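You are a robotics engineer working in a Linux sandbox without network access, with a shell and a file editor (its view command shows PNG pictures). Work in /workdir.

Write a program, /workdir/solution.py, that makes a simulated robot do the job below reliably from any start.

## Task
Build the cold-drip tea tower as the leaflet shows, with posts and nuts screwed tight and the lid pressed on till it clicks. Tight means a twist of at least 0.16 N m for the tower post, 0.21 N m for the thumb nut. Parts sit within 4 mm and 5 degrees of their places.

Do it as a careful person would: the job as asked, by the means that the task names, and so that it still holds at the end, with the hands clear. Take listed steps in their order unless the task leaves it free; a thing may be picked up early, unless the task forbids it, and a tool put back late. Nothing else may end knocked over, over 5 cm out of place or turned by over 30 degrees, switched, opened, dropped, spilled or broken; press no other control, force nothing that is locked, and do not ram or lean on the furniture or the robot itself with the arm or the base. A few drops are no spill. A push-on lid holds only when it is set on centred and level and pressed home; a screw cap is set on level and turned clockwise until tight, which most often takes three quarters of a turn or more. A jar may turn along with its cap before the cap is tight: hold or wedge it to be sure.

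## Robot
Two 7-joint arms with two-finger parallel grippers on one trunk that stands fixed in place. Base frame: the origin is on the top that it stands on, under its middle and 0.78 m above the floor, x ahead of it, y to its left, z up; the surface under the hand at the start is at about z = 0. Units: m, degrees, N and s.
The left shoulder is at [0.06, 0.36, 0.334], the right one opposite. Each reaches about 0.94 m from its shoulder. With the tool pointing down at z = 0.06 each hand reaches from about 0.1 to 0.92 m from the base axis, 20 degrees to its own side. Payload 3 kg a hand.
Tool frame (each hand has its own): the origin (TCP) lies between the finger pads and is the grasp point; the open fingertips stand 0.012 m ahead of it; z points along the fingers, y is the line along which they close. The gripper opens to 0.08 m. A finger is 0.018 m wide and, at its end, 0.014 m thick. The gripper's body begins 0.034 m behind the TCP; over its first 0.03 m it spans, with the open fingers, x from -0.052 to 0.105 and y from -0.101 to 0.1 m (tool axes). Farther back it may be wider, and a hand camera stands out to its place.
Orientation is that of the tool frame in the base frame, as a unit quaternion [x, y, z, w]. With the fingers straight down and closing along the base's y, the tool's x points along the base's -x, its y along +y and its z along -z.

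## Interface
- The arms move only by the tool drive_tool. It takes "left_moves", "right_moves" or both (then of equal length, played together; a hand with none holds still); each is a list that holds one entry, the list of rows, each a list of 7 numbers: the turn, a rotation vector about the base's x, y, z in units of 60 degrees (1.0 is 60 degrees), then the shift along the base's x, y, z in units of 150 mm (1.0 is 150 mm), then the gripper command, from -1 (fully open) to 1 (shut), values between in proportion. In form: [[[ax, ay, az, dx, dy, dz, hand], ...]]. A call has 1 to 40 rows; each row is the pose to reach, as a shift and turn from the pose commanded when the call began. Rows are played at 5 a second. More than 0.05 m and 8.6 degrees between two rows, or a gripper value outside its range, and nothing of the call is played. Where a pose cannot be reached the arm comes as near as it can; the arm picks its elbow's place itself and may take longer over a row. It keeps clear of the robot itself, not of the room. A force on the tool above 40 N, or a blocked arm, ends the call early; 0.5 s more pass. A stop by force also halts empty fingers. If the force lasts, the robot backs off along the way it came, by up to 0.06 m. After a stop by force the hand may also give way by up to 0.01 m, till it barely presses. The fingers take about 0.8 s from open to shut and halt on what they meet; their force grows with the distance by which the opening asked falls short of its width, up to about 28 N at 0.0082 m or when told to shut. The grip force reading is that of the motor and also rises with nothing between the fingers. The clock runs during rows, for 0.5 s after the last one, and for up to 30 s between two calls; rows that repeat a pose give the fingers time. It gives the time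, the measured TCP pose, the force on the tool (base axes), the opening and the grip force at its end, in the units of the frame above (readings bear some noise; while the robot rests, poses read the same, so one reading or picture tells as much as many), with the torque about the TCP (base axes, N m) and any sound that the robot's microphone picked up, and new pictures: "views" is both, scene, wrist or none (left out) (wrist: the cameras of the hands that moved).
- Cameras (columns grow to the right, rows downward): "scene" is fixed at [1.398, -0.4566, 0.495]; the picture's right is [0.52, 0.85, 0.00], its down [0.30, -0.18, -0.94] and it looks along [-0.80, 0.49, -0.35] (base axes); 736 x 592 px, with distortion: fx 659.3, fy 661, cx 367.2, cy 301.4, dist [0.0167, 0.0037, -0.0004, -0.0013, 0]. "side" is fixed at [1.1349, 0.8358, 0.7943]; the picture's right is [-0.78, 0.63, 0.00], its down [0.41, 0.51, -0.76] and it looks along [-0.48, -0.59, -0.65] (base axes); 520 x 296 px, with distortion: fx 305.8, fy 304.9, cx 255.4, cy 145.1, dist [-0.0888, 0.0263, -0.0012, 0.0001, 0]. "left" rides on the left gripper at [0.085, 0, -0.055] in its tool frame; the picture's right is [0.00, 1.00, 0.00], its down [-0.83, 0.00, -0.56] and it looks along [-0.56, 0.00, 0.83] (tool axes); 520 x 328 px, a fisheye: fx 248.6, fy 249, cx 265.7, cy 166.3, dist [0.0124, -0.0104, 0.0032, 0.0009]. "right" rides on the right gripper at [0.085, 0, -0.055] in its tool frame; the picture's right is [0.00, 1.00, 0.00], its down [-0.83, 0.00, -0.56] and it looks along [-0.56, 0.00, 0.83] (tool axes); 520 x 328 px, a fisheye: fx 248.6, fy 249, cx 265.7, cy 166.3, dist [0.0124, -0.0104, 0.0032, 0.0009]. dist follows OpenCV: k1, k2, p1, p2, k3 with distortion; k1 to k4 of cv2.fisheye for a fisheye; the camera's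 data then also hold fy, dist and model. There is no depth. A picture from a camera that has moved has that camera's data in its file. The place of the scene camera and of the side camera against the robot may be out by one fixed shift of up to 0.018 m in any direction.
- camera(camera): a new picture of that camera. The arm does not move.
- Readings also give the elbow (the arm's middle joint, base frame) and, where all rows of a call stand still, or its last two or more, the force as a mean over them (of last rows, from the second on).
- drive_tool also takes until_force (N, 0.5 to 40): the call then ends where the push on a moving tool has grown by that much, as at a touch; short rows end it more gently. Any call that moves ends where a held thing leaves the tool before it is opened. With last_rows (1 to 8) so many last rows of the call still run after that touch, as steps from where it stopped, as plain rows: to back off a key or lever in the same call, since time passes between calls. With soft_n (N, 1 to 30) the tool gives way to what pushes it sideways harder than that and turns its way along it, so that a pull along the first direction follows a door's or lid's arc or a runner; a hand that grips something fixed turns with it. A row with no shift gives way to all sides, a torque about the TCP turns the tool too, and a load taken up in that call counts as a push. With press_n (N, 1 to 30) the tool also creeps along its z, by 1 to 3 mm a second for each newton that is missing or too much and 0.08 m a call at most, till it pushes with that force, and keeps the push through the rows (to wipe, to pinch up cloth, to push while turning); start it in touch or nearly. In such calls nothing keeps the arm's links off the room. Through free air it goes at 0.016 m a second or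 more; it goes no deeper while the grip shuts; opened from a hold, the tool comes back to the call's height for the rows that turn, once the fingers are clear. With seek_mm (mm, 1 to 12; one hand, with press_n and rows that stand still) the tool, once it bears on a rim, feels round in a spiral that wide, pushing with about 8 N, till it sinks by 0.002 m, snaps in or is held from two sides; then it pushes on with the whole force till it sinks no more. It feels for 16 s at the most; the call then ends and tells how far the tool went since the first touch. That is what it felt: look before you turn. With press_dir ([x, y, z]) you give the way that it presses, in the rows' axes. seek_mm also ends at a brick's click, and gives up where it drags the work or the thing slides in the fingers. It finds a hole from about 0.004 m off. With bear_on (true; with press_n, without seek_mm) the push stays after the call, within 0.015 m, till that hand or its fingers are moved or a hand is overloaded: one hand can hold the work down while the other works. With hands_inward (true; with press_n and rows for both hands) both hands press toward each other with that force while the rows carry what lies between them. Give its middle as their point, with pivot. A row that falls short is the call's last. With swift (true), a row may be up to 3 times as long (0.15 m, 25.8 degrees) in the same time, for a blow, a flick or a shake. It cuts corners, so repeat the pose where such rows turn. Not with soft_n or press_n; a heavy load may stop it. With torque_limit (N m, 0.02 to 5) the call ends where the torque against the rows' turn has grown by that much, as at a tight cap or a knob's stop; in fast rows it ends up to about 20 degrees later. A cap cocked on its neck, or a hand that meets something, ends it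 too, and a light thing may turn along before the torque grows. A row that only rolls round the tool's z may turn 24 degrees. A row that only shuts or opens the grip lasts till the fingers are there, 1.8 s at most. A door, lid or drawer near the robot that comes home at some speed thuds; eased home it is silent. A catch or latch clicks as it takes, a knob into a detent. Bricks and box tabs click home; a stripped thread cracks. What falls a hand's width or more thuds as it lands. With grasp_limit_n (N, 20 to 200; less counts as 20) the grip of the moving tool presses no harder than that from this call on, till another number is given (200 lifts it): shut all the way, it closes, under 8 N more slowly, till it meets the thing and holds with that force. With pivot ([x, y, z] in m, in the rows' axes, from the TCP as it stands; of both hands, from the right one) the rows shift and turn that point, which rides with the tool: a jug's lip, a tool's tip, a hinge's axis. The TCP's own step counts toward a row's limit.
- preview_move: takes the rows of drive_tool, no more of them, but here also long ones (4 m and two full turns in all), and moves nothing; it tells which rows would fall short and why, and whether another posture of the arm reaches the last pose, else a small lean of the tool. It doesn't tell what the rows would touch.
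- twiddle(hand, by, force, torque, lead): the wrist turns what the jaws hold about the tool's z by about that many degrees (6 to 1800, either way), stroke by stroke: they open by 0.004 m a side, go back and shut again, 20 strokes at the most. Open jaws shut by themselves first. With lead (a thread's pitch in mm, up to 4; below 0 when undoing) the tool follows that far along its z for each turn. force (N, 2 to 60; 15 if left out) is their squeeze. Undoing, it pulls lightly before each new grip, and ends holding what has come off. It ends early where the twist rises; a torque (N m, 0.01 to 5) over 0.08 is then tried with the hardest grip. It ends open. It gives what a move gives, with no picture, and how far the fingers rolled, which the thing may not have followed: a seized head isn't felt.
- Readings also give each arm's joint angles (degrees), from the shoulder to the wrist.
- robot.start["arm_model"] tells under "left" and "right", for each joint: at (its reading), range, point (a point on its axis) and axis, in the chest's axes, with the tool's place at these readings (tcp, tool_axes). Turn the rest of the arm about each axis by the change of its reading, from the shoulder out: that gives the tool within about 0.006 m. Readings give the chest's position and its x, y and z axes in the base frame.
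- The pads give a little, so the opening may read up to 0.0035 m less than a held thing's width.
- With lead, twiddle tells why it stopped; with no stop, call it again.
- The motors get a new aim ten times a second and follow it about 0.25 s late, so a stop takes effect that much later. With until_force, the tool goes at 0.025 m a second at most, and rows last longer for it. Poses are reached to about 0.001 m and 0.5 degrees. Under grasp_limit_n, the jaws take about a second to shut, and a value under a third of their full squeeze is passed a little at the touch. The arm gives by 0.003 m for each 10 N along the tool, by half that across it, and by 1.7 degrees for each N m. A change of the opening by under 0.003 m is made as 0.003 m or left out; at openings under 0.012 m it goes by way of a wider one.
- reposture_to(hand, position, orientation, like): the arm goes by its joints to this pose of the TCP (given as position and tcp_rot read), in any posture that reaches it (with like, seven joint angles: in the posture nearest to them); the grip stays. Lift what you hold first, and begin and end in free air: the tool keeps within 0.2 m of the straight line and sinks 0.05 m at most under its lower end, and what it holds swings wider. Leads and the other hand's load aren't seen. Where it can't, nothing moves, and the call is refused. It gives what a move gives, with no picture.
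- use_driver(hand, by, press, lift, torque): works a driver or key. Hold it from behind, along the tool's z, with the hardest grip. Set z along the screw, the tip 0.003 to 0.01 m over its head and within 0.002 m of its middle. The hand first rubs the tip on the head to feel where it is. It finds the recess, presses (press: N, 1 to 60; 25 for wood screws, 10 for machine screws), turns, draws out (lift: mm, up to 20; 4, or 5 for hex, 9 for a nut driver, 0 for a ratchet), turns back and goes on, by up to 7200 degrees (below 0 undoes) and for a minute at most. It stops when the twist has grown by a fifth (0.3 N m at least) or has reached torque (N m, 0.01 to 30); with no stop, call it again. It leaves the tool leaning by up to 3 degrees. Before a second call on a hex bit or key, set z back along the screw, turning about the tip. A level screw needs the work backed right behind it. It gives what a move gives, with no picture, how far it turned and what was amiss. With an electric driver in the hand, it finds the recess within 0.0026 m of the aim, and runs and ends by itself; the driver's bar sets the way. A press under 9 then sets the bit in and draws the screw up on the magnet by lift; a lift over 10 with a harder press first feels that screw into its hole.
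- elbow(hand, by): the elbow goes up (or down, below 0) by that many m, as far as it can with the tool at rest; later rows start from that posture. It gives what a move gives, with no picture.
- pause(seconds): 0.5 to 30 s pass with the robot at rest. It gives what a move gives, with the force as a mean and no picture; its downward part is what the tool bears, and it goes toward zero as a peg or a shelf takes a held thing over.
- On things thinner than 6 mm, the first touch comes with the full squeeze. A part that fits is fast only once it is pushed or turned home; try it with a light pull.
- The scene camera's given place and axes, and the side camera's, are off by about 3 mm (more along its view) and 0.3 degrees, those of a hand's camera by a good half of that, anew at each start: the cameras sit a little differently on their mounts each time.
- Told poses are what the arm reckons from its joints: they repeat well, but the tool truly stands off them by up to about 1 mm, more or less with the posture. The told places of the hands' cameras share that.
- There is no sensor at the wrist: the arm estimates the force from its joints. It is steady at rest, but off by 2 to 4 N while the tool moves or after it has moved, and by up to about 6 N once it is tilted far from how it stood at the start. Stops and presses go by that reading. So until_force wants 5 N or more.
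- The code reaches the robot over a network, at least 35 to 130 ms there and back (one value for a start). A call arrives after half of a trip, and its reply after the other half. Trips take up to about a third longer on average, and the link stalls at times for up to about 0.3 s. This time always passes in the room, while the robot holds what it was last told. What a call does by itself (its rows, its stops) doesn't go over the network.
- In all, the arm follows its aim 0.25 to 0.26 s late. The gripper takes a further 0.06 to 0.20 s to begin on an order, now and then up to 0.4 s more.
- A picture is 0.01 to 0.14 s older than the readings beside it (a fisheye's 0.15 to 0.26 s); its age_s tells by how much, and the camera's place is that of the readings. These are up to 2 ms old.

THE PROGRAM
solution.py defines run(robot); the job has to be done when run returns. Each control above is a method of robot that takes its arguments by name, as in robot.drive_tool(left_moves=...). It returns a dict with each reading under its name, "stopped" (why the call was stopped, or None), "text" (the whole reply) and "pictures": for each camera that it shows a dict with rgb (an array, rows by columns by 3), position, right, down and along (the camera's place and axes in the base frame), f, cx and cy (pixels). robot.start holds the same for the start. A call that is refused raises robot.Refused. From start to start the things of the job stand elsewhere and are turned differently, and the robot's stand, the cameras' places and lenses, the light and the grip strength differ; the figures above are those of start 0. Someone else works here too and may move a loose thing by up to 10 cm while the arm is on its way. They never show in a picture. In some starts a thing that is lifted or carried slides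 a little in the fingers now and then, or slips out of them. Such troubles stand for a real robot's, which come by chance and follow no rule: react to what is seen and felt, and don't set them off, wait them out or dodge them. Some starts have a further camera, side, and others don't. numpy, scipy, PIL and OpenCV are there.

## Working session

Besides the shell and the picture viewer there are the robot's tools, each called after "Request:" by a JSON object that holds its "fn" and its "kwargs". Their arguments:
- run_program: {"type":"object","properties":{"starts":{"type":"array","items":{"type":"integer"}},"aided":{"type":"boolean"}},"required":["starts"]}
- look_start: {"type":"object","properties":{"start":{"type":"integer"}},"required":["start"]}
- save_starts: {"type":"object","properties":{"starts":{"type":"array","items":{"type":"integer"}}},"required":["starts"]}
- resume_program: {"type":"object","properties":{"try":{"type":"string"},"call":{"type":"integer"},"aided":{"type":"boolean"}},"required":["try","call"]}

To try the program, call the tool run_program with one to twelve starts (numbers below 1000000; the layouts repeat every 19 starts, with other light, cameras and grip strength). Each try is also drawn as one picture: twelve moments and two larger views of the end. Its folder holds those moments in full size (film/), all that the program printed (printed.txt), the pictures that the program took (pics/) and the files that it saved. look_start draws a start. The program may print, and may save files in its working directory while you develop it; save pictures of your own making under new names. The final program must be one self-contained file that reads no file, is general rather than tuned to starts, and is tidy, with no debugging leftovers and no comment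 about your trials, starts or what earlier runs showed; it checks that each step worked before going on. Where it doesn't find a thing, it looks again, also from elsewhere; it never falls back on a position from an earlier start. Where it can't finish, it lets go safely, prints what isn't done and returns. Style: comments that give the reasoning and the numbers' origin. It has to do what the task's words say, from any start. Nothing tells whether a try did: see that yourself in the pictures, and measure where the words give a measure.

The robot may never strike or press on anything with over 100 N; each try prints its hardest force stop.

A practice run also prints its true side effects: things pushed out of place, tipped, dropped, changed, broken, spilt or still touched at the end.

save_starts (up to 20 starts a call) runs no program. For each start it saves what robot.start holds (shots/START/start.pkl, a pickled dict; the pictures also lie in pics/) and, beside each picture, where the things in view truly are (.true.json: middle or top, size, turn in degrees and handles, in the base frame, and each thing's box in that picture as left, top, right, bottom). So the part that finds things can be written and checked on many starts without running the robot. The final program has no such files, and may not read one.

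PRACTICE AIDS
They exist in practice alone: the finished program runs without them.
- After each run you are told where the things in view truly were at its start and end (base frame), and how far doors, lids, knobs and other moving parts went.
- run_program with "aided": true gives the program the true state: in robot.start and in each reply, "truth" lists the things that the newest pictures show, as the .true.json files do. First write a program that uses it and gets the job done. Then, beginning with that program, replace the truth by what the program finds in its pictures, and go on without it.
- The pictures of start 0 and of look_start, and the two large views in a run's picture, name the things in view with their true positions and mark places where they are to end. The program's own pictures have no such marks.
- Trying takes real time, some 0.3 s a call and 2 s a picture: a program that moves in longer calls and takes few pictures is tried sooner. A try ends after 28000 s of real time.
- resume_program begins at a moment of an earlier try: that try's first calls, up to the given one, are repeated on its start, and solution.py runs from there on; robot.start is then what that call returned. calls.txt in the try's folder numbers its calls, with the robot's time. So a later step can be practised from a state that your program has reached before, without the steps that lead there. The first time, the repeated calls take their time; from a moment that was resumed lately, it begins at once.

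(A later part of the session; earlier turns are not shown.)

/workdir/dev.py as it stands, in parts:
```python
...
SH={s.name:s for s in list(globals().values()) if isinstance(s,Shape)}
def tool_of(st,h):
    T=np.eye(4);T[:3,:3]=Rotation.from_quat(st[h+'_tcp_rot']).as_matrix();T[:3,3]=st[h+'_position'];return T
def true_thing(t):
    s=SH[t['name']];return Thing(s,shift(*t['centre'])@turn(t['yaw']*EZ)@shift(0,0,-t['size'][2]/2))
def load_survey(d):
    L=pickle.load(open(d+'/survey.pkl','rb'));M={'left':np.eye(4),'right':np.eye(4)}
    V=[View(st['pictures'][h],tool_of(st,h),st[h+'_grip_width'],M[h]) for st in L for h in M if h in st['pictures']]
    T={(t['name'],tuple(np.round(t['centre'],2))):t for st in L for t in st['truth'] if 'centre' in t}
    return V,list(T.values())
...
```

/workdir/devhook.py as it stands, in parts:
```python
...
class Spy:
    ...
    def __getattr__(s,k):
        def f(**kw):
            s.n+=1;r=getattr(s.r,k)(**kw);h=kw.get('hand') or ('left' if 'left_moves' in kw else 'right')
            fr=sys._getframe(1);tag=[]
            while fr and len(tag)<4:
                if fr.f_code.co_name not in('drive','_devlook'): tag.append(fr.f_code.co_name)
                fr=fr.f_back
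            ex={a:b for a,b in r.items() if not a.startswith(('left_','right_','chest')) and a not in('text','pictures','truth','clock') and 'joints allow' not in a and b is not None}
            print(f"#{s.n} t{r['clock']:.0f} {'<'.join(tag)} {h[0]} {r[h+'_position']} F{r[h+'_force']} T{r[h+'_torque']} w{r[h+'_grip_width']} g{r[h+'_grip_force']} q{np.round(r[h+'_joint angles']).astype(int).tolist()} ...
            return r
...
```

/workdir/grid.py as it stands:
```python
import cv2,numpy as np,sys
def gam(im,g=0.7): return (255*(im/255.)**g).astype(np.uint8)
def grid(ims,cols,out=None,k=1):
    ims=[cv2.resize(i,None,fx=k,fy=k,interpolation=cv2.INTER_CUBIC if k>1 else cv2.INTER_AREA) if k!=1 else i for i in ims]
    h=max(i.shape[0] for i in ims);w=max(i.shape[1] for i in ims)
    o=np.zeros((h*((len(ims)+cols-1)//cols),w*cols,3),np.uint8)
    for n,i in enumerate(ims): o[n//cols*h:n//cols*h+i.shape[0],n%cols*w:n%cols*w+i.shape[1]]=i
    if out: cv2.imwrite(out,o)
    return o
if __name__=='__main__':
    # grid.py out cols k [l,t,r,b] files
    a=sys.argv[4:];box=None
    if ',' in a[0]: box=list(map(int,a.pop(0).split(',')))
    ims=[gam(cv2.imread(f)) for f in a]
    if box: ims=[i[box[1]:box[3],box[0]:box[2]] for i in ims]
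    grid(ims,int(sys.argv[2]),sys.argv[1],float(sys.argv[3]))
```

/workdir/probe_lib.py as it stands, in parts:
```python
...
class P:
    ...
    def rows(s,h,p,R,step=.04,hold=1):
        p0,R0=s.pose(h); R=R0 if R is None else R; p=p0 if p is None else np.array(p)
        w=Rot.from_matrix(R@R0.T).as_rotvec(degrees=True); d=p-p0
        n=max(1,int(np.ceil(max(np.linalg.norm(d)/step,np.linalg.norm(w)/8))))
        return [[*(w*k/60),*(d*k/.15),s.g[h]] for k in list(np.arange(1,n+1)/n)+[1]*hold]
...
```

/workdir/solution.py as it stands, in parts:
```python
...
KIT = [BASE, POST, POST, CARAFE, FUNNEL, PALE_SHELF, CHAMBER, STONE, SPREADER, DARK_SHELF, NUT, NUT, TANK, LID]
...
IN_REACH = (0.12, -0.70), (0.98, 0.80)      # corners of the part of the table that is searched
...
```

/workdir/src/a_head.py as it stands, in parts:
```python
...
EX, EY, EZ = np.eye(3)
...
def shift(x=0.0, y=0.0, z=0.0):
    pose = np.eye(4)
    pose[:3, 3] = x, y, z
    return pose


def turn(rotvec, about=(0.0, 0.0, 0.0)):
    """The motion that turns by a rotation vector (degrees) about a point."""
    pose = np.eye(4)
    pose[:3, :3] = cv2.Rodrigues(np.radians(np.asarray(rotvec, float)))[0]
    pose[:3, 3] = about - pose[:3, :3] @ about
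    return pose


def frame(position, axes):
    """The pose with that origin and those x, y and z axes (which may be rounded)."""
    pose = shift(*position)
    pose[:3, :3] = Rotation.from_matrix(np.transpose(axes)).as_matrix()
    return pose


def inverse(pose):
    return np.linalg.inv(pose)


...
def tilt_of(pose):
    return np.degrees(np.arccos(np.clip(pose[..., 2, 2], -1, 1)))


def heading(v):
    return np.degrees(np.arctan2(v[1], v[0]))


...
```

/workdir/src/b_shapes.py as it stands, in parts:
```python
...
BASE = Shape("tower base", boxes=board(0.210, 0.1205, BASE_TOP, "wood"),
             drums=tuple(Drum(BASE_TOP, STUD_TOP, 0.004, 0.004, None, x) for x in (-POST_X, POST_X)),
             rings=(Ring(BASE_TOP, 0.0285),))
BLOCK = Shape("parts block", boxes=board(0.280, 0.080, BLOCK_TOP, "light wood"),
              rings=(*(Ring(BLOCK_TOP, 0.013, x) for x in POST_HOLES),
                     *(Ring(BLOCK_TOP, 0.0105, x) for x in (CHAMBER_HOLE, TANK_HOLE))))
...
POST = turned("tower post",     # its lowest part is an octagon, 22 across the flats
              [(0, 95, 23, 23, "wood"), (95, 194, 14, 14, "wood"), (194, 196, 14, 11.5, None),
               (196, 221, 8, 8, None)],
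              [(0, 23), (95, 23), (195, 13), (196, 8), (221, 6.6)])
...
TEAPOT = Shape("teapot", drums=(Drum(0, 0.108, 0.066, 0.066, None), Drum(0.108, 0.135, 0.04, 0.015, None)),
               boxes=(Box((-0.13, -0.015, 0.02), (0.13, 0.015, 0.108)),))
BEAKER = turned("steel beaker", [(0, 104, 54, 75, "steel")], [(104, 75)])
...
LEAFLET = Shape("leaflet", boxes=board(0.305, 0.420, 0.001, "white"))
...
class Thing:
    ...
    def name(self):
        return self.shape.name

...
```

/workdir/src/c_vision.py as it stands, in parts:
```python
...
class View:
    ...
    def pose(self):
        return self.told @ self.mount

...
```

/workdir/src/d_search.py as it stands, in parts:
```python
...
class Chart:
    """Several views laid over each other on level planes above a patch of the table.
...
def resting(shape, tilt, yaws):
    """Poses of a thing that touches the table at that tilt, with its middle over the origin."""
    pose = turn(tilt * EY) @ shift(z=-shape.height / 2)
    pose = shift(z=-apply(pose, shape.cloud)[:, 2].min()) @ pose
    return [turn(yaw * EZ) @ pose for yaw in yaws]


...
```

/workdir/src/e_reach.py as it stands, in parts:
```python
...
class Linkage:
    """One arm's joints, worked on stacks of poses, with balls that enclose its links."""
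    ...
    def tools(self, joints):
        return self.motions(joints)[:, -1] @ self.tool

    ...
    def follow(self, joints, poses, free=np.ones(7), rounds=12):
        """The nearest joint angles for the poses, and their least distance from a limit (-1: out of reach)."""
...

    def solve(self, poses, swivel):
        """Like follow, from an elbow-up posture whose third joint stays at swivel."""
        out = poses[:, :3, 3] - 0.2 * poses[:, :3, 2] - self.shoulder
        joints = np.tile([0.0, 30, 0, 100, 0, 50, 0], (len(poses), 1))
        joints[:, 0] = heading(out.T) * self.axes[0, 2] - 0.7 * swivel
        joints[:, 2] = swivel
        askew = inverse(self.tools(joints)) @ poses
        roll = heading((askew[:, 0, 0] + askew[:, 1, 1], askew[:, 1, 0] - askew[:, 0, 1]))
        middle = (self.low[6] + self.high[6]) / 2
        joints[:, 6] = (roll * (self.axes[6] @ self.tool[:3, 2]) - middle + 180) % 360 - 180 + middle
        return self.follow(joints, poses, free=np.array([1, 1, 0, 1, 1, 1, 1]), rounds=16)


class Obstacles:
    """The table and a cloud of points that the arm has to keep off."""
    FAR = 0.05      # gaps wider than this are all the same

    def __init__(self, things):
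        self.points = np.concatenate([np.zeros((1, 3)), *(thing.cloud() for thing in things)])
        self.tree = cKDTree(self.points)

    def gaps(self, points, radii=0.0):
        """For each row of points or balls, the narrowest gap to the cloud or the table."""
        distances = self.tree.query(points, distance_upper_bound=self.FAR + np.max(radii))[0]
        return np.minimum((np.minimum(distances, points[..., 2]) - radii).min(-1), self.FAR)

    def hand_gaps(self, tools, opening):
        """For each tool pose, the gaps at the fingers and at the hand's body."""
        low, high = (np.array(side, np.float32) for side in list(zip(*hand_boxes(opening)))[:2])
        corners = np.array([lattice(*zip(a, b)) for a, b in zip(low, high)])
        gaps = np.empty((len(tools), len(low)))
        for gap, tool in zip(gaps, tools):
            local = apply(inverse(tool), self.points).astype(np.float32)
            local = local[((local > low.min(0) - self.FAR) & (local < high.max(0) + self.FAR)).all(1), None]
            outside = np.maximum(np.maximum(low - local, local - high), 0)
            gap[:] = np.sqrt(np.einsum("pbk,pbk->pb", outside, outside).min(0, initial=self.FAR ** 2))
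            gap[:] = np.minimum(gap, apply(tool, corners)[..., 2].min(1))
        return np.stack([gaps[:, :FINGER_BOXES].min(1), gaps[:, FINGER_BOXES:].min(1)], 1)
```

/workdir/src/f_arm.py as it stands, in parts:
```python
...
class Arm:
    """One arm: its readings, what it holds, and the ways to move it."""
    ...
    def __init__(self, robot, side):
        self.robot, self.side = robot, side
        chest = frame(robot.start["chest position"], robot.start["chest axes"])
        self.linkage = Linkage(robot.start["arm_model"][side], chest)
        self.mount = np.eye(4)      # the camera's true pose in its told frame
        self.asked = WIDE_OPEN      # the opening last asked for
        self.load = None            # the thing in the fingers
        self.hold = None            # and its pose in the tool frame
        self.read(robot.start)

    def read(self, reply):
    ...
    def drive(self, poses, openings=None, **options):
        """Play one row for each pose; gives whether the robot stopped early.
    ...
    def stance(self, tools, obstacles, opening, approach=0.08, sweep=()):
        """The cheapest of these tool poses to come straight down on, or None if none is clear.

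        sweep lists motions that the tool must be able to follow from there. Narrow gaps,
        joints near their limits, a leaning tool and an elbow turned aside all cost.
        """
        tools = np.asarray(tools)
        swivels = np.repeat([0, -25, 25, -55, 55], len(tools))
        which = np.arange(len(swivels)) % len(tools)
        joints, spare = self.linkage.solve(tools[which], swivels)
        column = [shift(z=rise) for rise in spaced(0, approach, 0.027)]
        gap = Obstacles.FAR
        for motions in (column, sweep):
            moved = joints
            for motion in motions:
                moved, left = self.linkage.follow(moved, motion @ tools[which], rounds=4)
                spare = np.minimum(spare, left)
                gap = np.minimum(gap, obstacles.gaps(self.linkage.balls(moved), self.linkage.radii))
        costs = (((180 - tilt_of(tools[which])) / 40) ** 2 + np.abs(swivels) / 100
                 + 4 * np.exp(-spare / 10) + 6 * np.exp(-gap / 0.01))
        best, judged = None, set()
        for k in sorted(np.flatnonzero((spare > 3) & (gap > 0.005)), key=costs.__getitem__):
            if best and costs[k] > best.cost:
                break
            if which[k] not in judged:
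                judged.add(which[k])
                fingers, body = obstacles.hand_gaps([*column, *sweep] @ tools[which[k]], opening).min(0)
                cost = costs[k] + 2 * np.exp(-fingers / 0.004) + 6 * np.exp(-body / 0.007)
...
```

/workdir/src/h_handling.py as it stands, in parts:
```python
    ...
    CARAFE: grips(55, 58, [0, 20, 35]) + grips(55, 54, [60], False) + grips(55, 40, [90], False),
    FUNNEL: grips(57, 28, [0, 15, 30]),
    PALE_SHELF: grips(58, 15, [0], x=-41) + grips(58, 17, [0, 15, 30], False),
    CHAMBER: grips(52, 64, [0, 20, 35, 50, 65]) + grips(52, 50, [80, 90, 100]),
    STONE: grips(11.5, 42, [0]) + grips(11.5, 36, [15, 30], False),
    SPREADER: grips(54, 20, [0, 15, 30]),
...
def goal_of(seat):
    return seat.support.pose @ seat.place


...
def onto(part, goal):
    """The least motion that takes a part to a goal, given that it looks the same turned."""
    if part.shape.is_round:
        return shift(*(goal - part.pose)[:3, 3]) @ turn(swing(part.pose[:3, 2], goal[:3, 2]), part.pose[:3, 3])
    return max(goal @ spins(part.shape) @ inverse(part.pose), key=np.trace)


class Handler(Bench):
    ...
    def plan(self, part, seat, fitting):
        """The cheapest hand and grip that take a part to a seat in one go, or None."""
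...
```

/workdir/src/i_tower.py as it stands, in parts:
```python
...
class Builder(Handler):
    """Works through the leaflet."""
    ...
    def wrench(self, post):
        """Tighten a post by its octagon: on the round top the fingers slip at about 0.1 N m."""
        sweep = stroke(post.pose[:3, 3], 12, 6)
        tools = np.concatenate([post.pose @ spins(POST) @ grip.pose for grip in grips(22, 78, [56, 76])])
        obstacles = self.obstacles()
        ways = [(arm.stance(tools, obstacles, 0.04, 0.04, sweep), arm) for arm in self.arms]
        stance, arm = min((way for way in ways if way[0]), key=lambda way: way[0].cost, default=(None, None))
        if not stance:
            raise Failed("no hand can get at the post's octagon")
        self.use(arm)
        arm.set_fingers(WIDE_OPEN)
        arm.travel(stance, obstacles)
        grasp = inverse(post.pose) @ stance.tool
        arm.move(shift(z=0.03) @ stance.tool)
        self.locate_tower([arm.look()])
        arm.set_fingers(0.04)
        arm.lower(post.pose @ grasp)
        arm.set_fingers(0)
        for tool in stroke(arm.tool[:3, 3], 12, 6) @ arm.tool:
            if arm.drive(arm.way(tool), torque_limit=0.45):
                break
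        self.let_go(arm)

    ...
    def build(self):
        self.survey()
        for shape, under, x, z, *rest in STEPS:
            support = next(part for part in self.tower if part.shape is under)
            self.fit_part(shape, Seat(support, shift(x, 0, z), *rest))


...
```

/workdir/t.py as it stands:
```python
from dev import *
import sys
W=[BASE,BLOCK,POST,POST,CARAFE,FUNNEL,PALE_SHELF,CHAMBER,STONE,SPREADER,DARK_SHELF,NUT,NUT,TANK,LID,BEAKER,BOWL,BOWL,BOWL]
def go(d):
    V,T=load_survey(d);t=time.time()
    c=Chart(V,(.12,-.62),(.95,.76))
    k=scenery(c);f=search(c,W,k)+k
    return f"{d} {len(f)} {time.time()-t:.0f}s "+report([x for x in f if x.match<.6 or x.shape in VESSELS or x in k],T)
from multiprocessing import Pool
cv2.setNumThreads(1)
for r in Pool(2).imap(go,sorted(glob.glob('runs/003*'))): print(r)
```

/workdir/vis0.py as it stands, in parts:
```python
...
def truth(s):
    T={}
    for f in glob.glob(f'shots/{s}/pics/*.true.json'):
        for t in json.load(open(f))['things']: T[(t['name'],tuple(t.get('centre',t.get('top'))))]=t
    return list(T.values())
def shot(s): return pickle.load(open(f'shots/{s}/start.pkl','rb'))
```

```bash
cd /workdir && cat > mock.py <<'E'
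"""kinematic dry run with true poses: python mock.py [layouts]"""
import sys,dev
from dev import *
from vis0 import truth,shot
class Mock:
    class Refused(Exception): pass
    def __init__(s,n):
        s.start=shot(n);s.st=dict(s.start);ch=frame(s.st['chest position'],s.st['chest axes'])
        s.L={h:Linkage(s.start['arm_model'][h],ch) for h in('left','right')};s.t=0;s.calls=s.pics=0;s.width=.02;s.notes=[]
    def put(s,h,q):
        T=s.L[h].tools(q[None])[0];s.st.update({h+'_position':T[:3,3],h+'_tcp_rot':Rotation.from_matrix(T[:3,:3]).as_quat(),h+'_joint angles':q,'stopped':None});s.calls+=1;return dict(s.st)
    def drive_tool(s,views=None,**kw):
        h='left' if 'left_moves' in kw else 'right';rows=np.array(kw[h+'_moves'][0]);T=tool_of(s.st,h);q=np.array(s.st[h+'_joint angles'])
        d=np.diff(np.vstack([np.zeros(7),rows]),axis=0)
        assert len(rows)<=40 and np.abs(rows[:,6]).max()<=1 and np.linalg.norm(d[:,3:6],axis=1).max()*.15<.05 and np.linalg.norm(d[:,:3],axis=1).max()*60<24
        for r in rows:
            q,m=s.L[h].follow(q,(shift(*r[3:6]*.15)@turn(r[:3]*60,T[:3,3])@T)[None],rounds=5);q=q[0]
            if m[0]<0: s.notes.append('SHORT:'+sys._getframe(3).f_code.co_name)
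        w=(1-rows[-1,6])*.04;s.st[h+'_grip_width']=w if w>.005 else s.width;s.t+=.5+.2*len(rows);s.pics+=bool(views)
        return s.put(h,q)
    def reposture_to(s,hand,like,**kw): s.t+=2.5;return s.put(hand,np.array(like))
def things_of(n):
    f=f'v/things{n}.pkl'
    if os.path.exists(f): return [Thing(SH[a],p) for a,p in pickle.load(open(f,'rb'))]
    out=[]
    for t in truth(n):
        if 'leaflet' in t['name']: out.append(Thing(LEAFLET,shift(*t['centre'][:2])@turn((t['yaw']-90)*EZ)@shift(.021)@resting(LEAFLET,60,[0])[0]))
        elif t['name']=='teapot lid': out+=[Thing(TEAPOT,shift(*t['centre'][:2])@turn(150*EZ)),Thing(BEAKER,shift(t['centre'][0]-.075,t['centre'][1]-.22))]
        elif t['name'] in SH and SH[t['name']] in KIT+[BASE]:
            out.append(true_thing(t))
            if t['tilt']>30: out[-1].pose[2,3]=0
    a,b=sorted([t for t in out if t.shape is POST],key=lambda t:t.pose[1,3])
    return out+[Thing(BLOCK,shift(*a.pose[:2,3])@turn(heading(b.middle-a.middle)*EZ)@shift(.11))]
def go(n):
    r=Mock(n);N=r.notes;t0=time.time()
    class B(Builder):
        def survey(s):
            if s.surveys: raise RuntimeError('resurvey')
            s.surveys=1;T=things_of(n);s.loose=[t for t in T if t.shape is not BASE];s.tower=[t for t in T if t.shape is BASE]
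            s.chart=c=Chart([],*IN_REACH);c.table=(c.ground[...,0]<.8).astype(np.uint8);c.bare=c.table>0
        def locate(s,*a,**k): pass
        locate_tower=measure_hold=locate
        def inspect(s,arm,part,seat): part.pose=onto(part,goal_of(seat))@part.pose
        def pick(s,part,plan):
            r.width=plan.grip.width;p=round(180-tilt_of(plan.grip.pose))
            if p or plan.cost>8: N.append(f"{part.name.split()[-1]}:{plan.arm.side[0]}{p}/{plan.cost:.0f}")
            Builder.pick(s,part,plan)
        def relay(s,part,seat): N.append('RELAY '+part.name);Builder.relay(s,part,seat)
    Arm.look=lambda s:s.drive([s.tool],views='wrist')
    try: B(r).build()
    except (Failed,RuntimeError) as e: N.append('FAILED '+str(e))
    return f"{n} t{r.t:.0f} calls {r.calls} pics {r.pics} cpu {time.time()-t0:.0f} "+' '.join(dict.fromkeys(N))
if __name__=='__main__':
    from multiprocessing import Pool
    cv2.setNumThreads(1)
    for r in Pool(2).imap(go,[int(a) for a in sys.argv[1:]] or range(19)): print(r,flush=True)
E
sed -i 's/^    return f"{d} {len(f)}/    pickle.dump([(x.name,x.pose) for x in f],open("v\/things%d.pkl"%(int(d[-2:])%19),"wb"))\n&/' t.py; python t.py | grep 27; timeout 500 python mock.py 2 6
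```

```text
runs/003_start19 21 27s tank 71 [0,-2,0]; cham 64 [-1,-2,0 T45/46]; post 46 [1,-2,-2]; post 44 [0,-1,-1]; beak 25 [?]; leaf 71 [22,1,3 T60/0]; teap 0 [-1,-7,-48]
runs/003_start20 20 33s tank 50 [-2,0,0 T86/90]; post 49 [0,0,0]; cham 46 [0,0,2]; post 40 [-1,-1,1]; leaf 56 [21,2,0 T59/0]; teap 0 [27,-9,-48]
runs/003_start27 20 32s cham 80 [0,-1,1]; tank 51 [0,-1,0 T90/90]; post 50 [0,-1,1]; post 36 [0,-1,1]; leaf 47 [20,-15,-1 T59/0]; teap 0 [5,13,-48]
2 t499 calls 333 pics 61 cpu 58 chamber:r20/3 RELAY filter stone stone:l15/3 spreader:r15/2 RELAY thumb nut FAILED no hand can get the thumb nut to its place
6 t177 calls 105 pics 11 cpu 8 FAILED no hand can get at the post's octagon
```

```bash
cd /workdir && python - <<'E'
s=open('src/e_reach.py').read()
i=s.index('    def solve(');j=s.index('class Obstacles')
s=s[:i]+'''    def solve(self, poses, seeds):
        """Like follow, from elbow-up postures that seeds give: the third joint, which stays, the fifth and sixth."""
        out = poses[:, :3, 3] - 0.2 * poses[:, :3, 2] - self.shoulder
        joints = np.tile([0.0, 30, 0, 100, 0, 0, 0], (len(poses), 1))
        joints[:, [2, 4, 5]] = seeds
        joints[:, 0] = heading(out.T) * self.axes[0, 2] - 0.7 * joints[:, 2]
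        askew = inverse(self.tools(joints)) @ poses
        roll = heading((askew[:, 0, 0] + askew[:, 1, 1], askew[:, 1, 0] - askew[:, 0, 1]))
        middle = (self.low[6] + self.high[6]) / 2
        joints[:, 6] = (roll * (self.axes[6] @ self.tool[:3, 2]) - middle + 180) % 360 - 180 + middle
        return self.follow(joints, poses, free=np.array([1, 1, 0, 1, 1, 1, 1]), rounds=16)


'''+s[j:]
open('src/e_reach.py','w').write(s)
s=open('src/f_arm.py').read()
s=s.replace('''        swivels = np.repeat([0, -25, 25, -55, 55], len(tools))
        which = np.arange(len(swivels)) % len(tools)
        joints, spare = self.linkage.solve(tools[which], swivels)
''','''        leans = 180 - tilt_of(tools)
        wrists = ((0, 50), (0, 140), (-90, 90), (90, 90))       # a leaning tool is reached in several ways
        seeds = np.array([(k, swivel, *wrist) for k, lean in enumerate(leans) for swivel in (0, -25, 25, -55, 55)
                          for wrist in (wrists if lean > 25 else wrists[:1])])
        joints, spare = self.linkage.solve(tools[seeds[:, 0]], seeds[:, 1:])
        which, joints, spare = seeds[spare > 3, 0], joints[spare > 3], spare[spare > 3]
        if not len(which):
            return None
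''')
s=s.replace('''        costs = (((180 - tilt_of(tools[which])) / 40) ** 2 + np.abs(swivels) / 100
                 + 4 * np.exp(-spare / 10) + 6 * np.exp(-gap / 0.01))''','''        costs = ((leans[which] / 40) ** 2 + np.abs(joints[:, 2]) / 100
                 + 4 * np.exp(-spare / 10) + 6 * np.exp(-gap / 0.01))''')
open('src/f_arm.py','w').write(s)
s=open('src/i_tower.py').read()
s=s.replace(", 12, 6)",", 9, 5)")
open('src/i_tower.py','w').write(s)
s=open('src/h_handling.py').read()
s=s.replace("[15, 30], False","[15, 30, 45], False").replace("[0, 15, 30]),","[0, 15, 30, 45]),")
open('src/h_handling.py','w').write(s)
E
timeout 570 python mock.py
```

```text
0 t245 calls 158 pics 22 cpu 27 RELAY pale shelf FAILED no hand can get the pale shelf to its place
1 t360 calls 243 pics 44 cpu 53 RELAY dark shelf FAILED no hand can get the dark shelf to its place
2 t497 calls 331 pics 61 cpu 74 chamber:r20/3 RELAY filter stone stone:l15/3 spreader:r15/2 RELAY thumb nut FAILED no hand can get the thumb nut to its place
3 t542 calls 365 pics 69 cpu 58 RELAY tower post RELAY steel funnel funnel:l15/8 RELAY thumb nut nut:l15/7 FAILED there is no clear way for the left arm
4 t270 calls 179 pics 27 cpu 30 RELAY tower post RELAY pale shelf FAILED no hand can get the pale shelf to its place
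5 t717 calls 480 pics 91 cpu 84 RELAY tower post spreader:l15/3 RELAY thumb nut nut:l15/6 SHORT:set_down nut:l15/5 RELAY tank lid lid:r15/2
6 t176 calls 104 pics 11 cpu 10 FAILED no hand can get at the post's octagon
7 t518 calls 345 pics 64 cpu 51 spreader:l15/3 RELAY thumb nut nut:l15/4 nut:l30/6 FAILED there is no clear way for the left arm
8 t597 calls 392 pics 71 cpu 56 tank:l90/10
9 t596 calls 394 pics 71 cpu 55 
10 t624 calls 414 pics 76 cpu 53 spreader:r15/2 RELAY thumb nut nut:l30/9
11 t626 calls 415 pics 76 cpu 63 RELAY thumb nut nut:l30/4
12 t634 calls 419 pics 76 cpu 52 chamber:r65/6 RELAY thumb nut nut:r15/5 tank:r50/5
13 t472 calls 329 pics 64 cpu 86 RELAY tower post RELAY tea carafe carafe:r20/1 RELAY steel funnel funnel:r15/2 chamber:r20/5 RELAY filter stone stone:r15/2 RELAY dark shelf FAILED no hand can get the dark shelf to its place
14 t646 calls 433 pics 81 cpu 83 RELAY steel funnel spreader:r45/8 RELAY tank lid
15 t600 calls 395 pics 71 cpu 58 
16 t658 calls 437 pics 81 cpu 54 chamber:l20/8 RELAY thumb nut nut:l30/5 RELAY tank lid lid:r30/3
17 t658 calls 438 pics 81 cpu 64 RELAY tea carafe carafe:l20/2 RELAY filter stone stone:l15/4
```

```bash
cd /workdir && ls && wc -l src/*.py
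```

```text
build.sh
dev.py
devhook.py
grid.py
lst.py
mock.py
mont.py
p_orbit.py
pics
probe_lib.py
runs
shots
solution.py
src
start0
t.py
t2.py
v
vis0.py
   92 src/a_head.py
  243 src/b_shapes.py
  255 src/c_vision.py
  219 src/d_search.py
  102 src/e_reach.py
  164 src/f_arm.py
  122 src/g_bench.py
  190 src/h_handling.py
  114 src/i_tower.py
 1501 total
```

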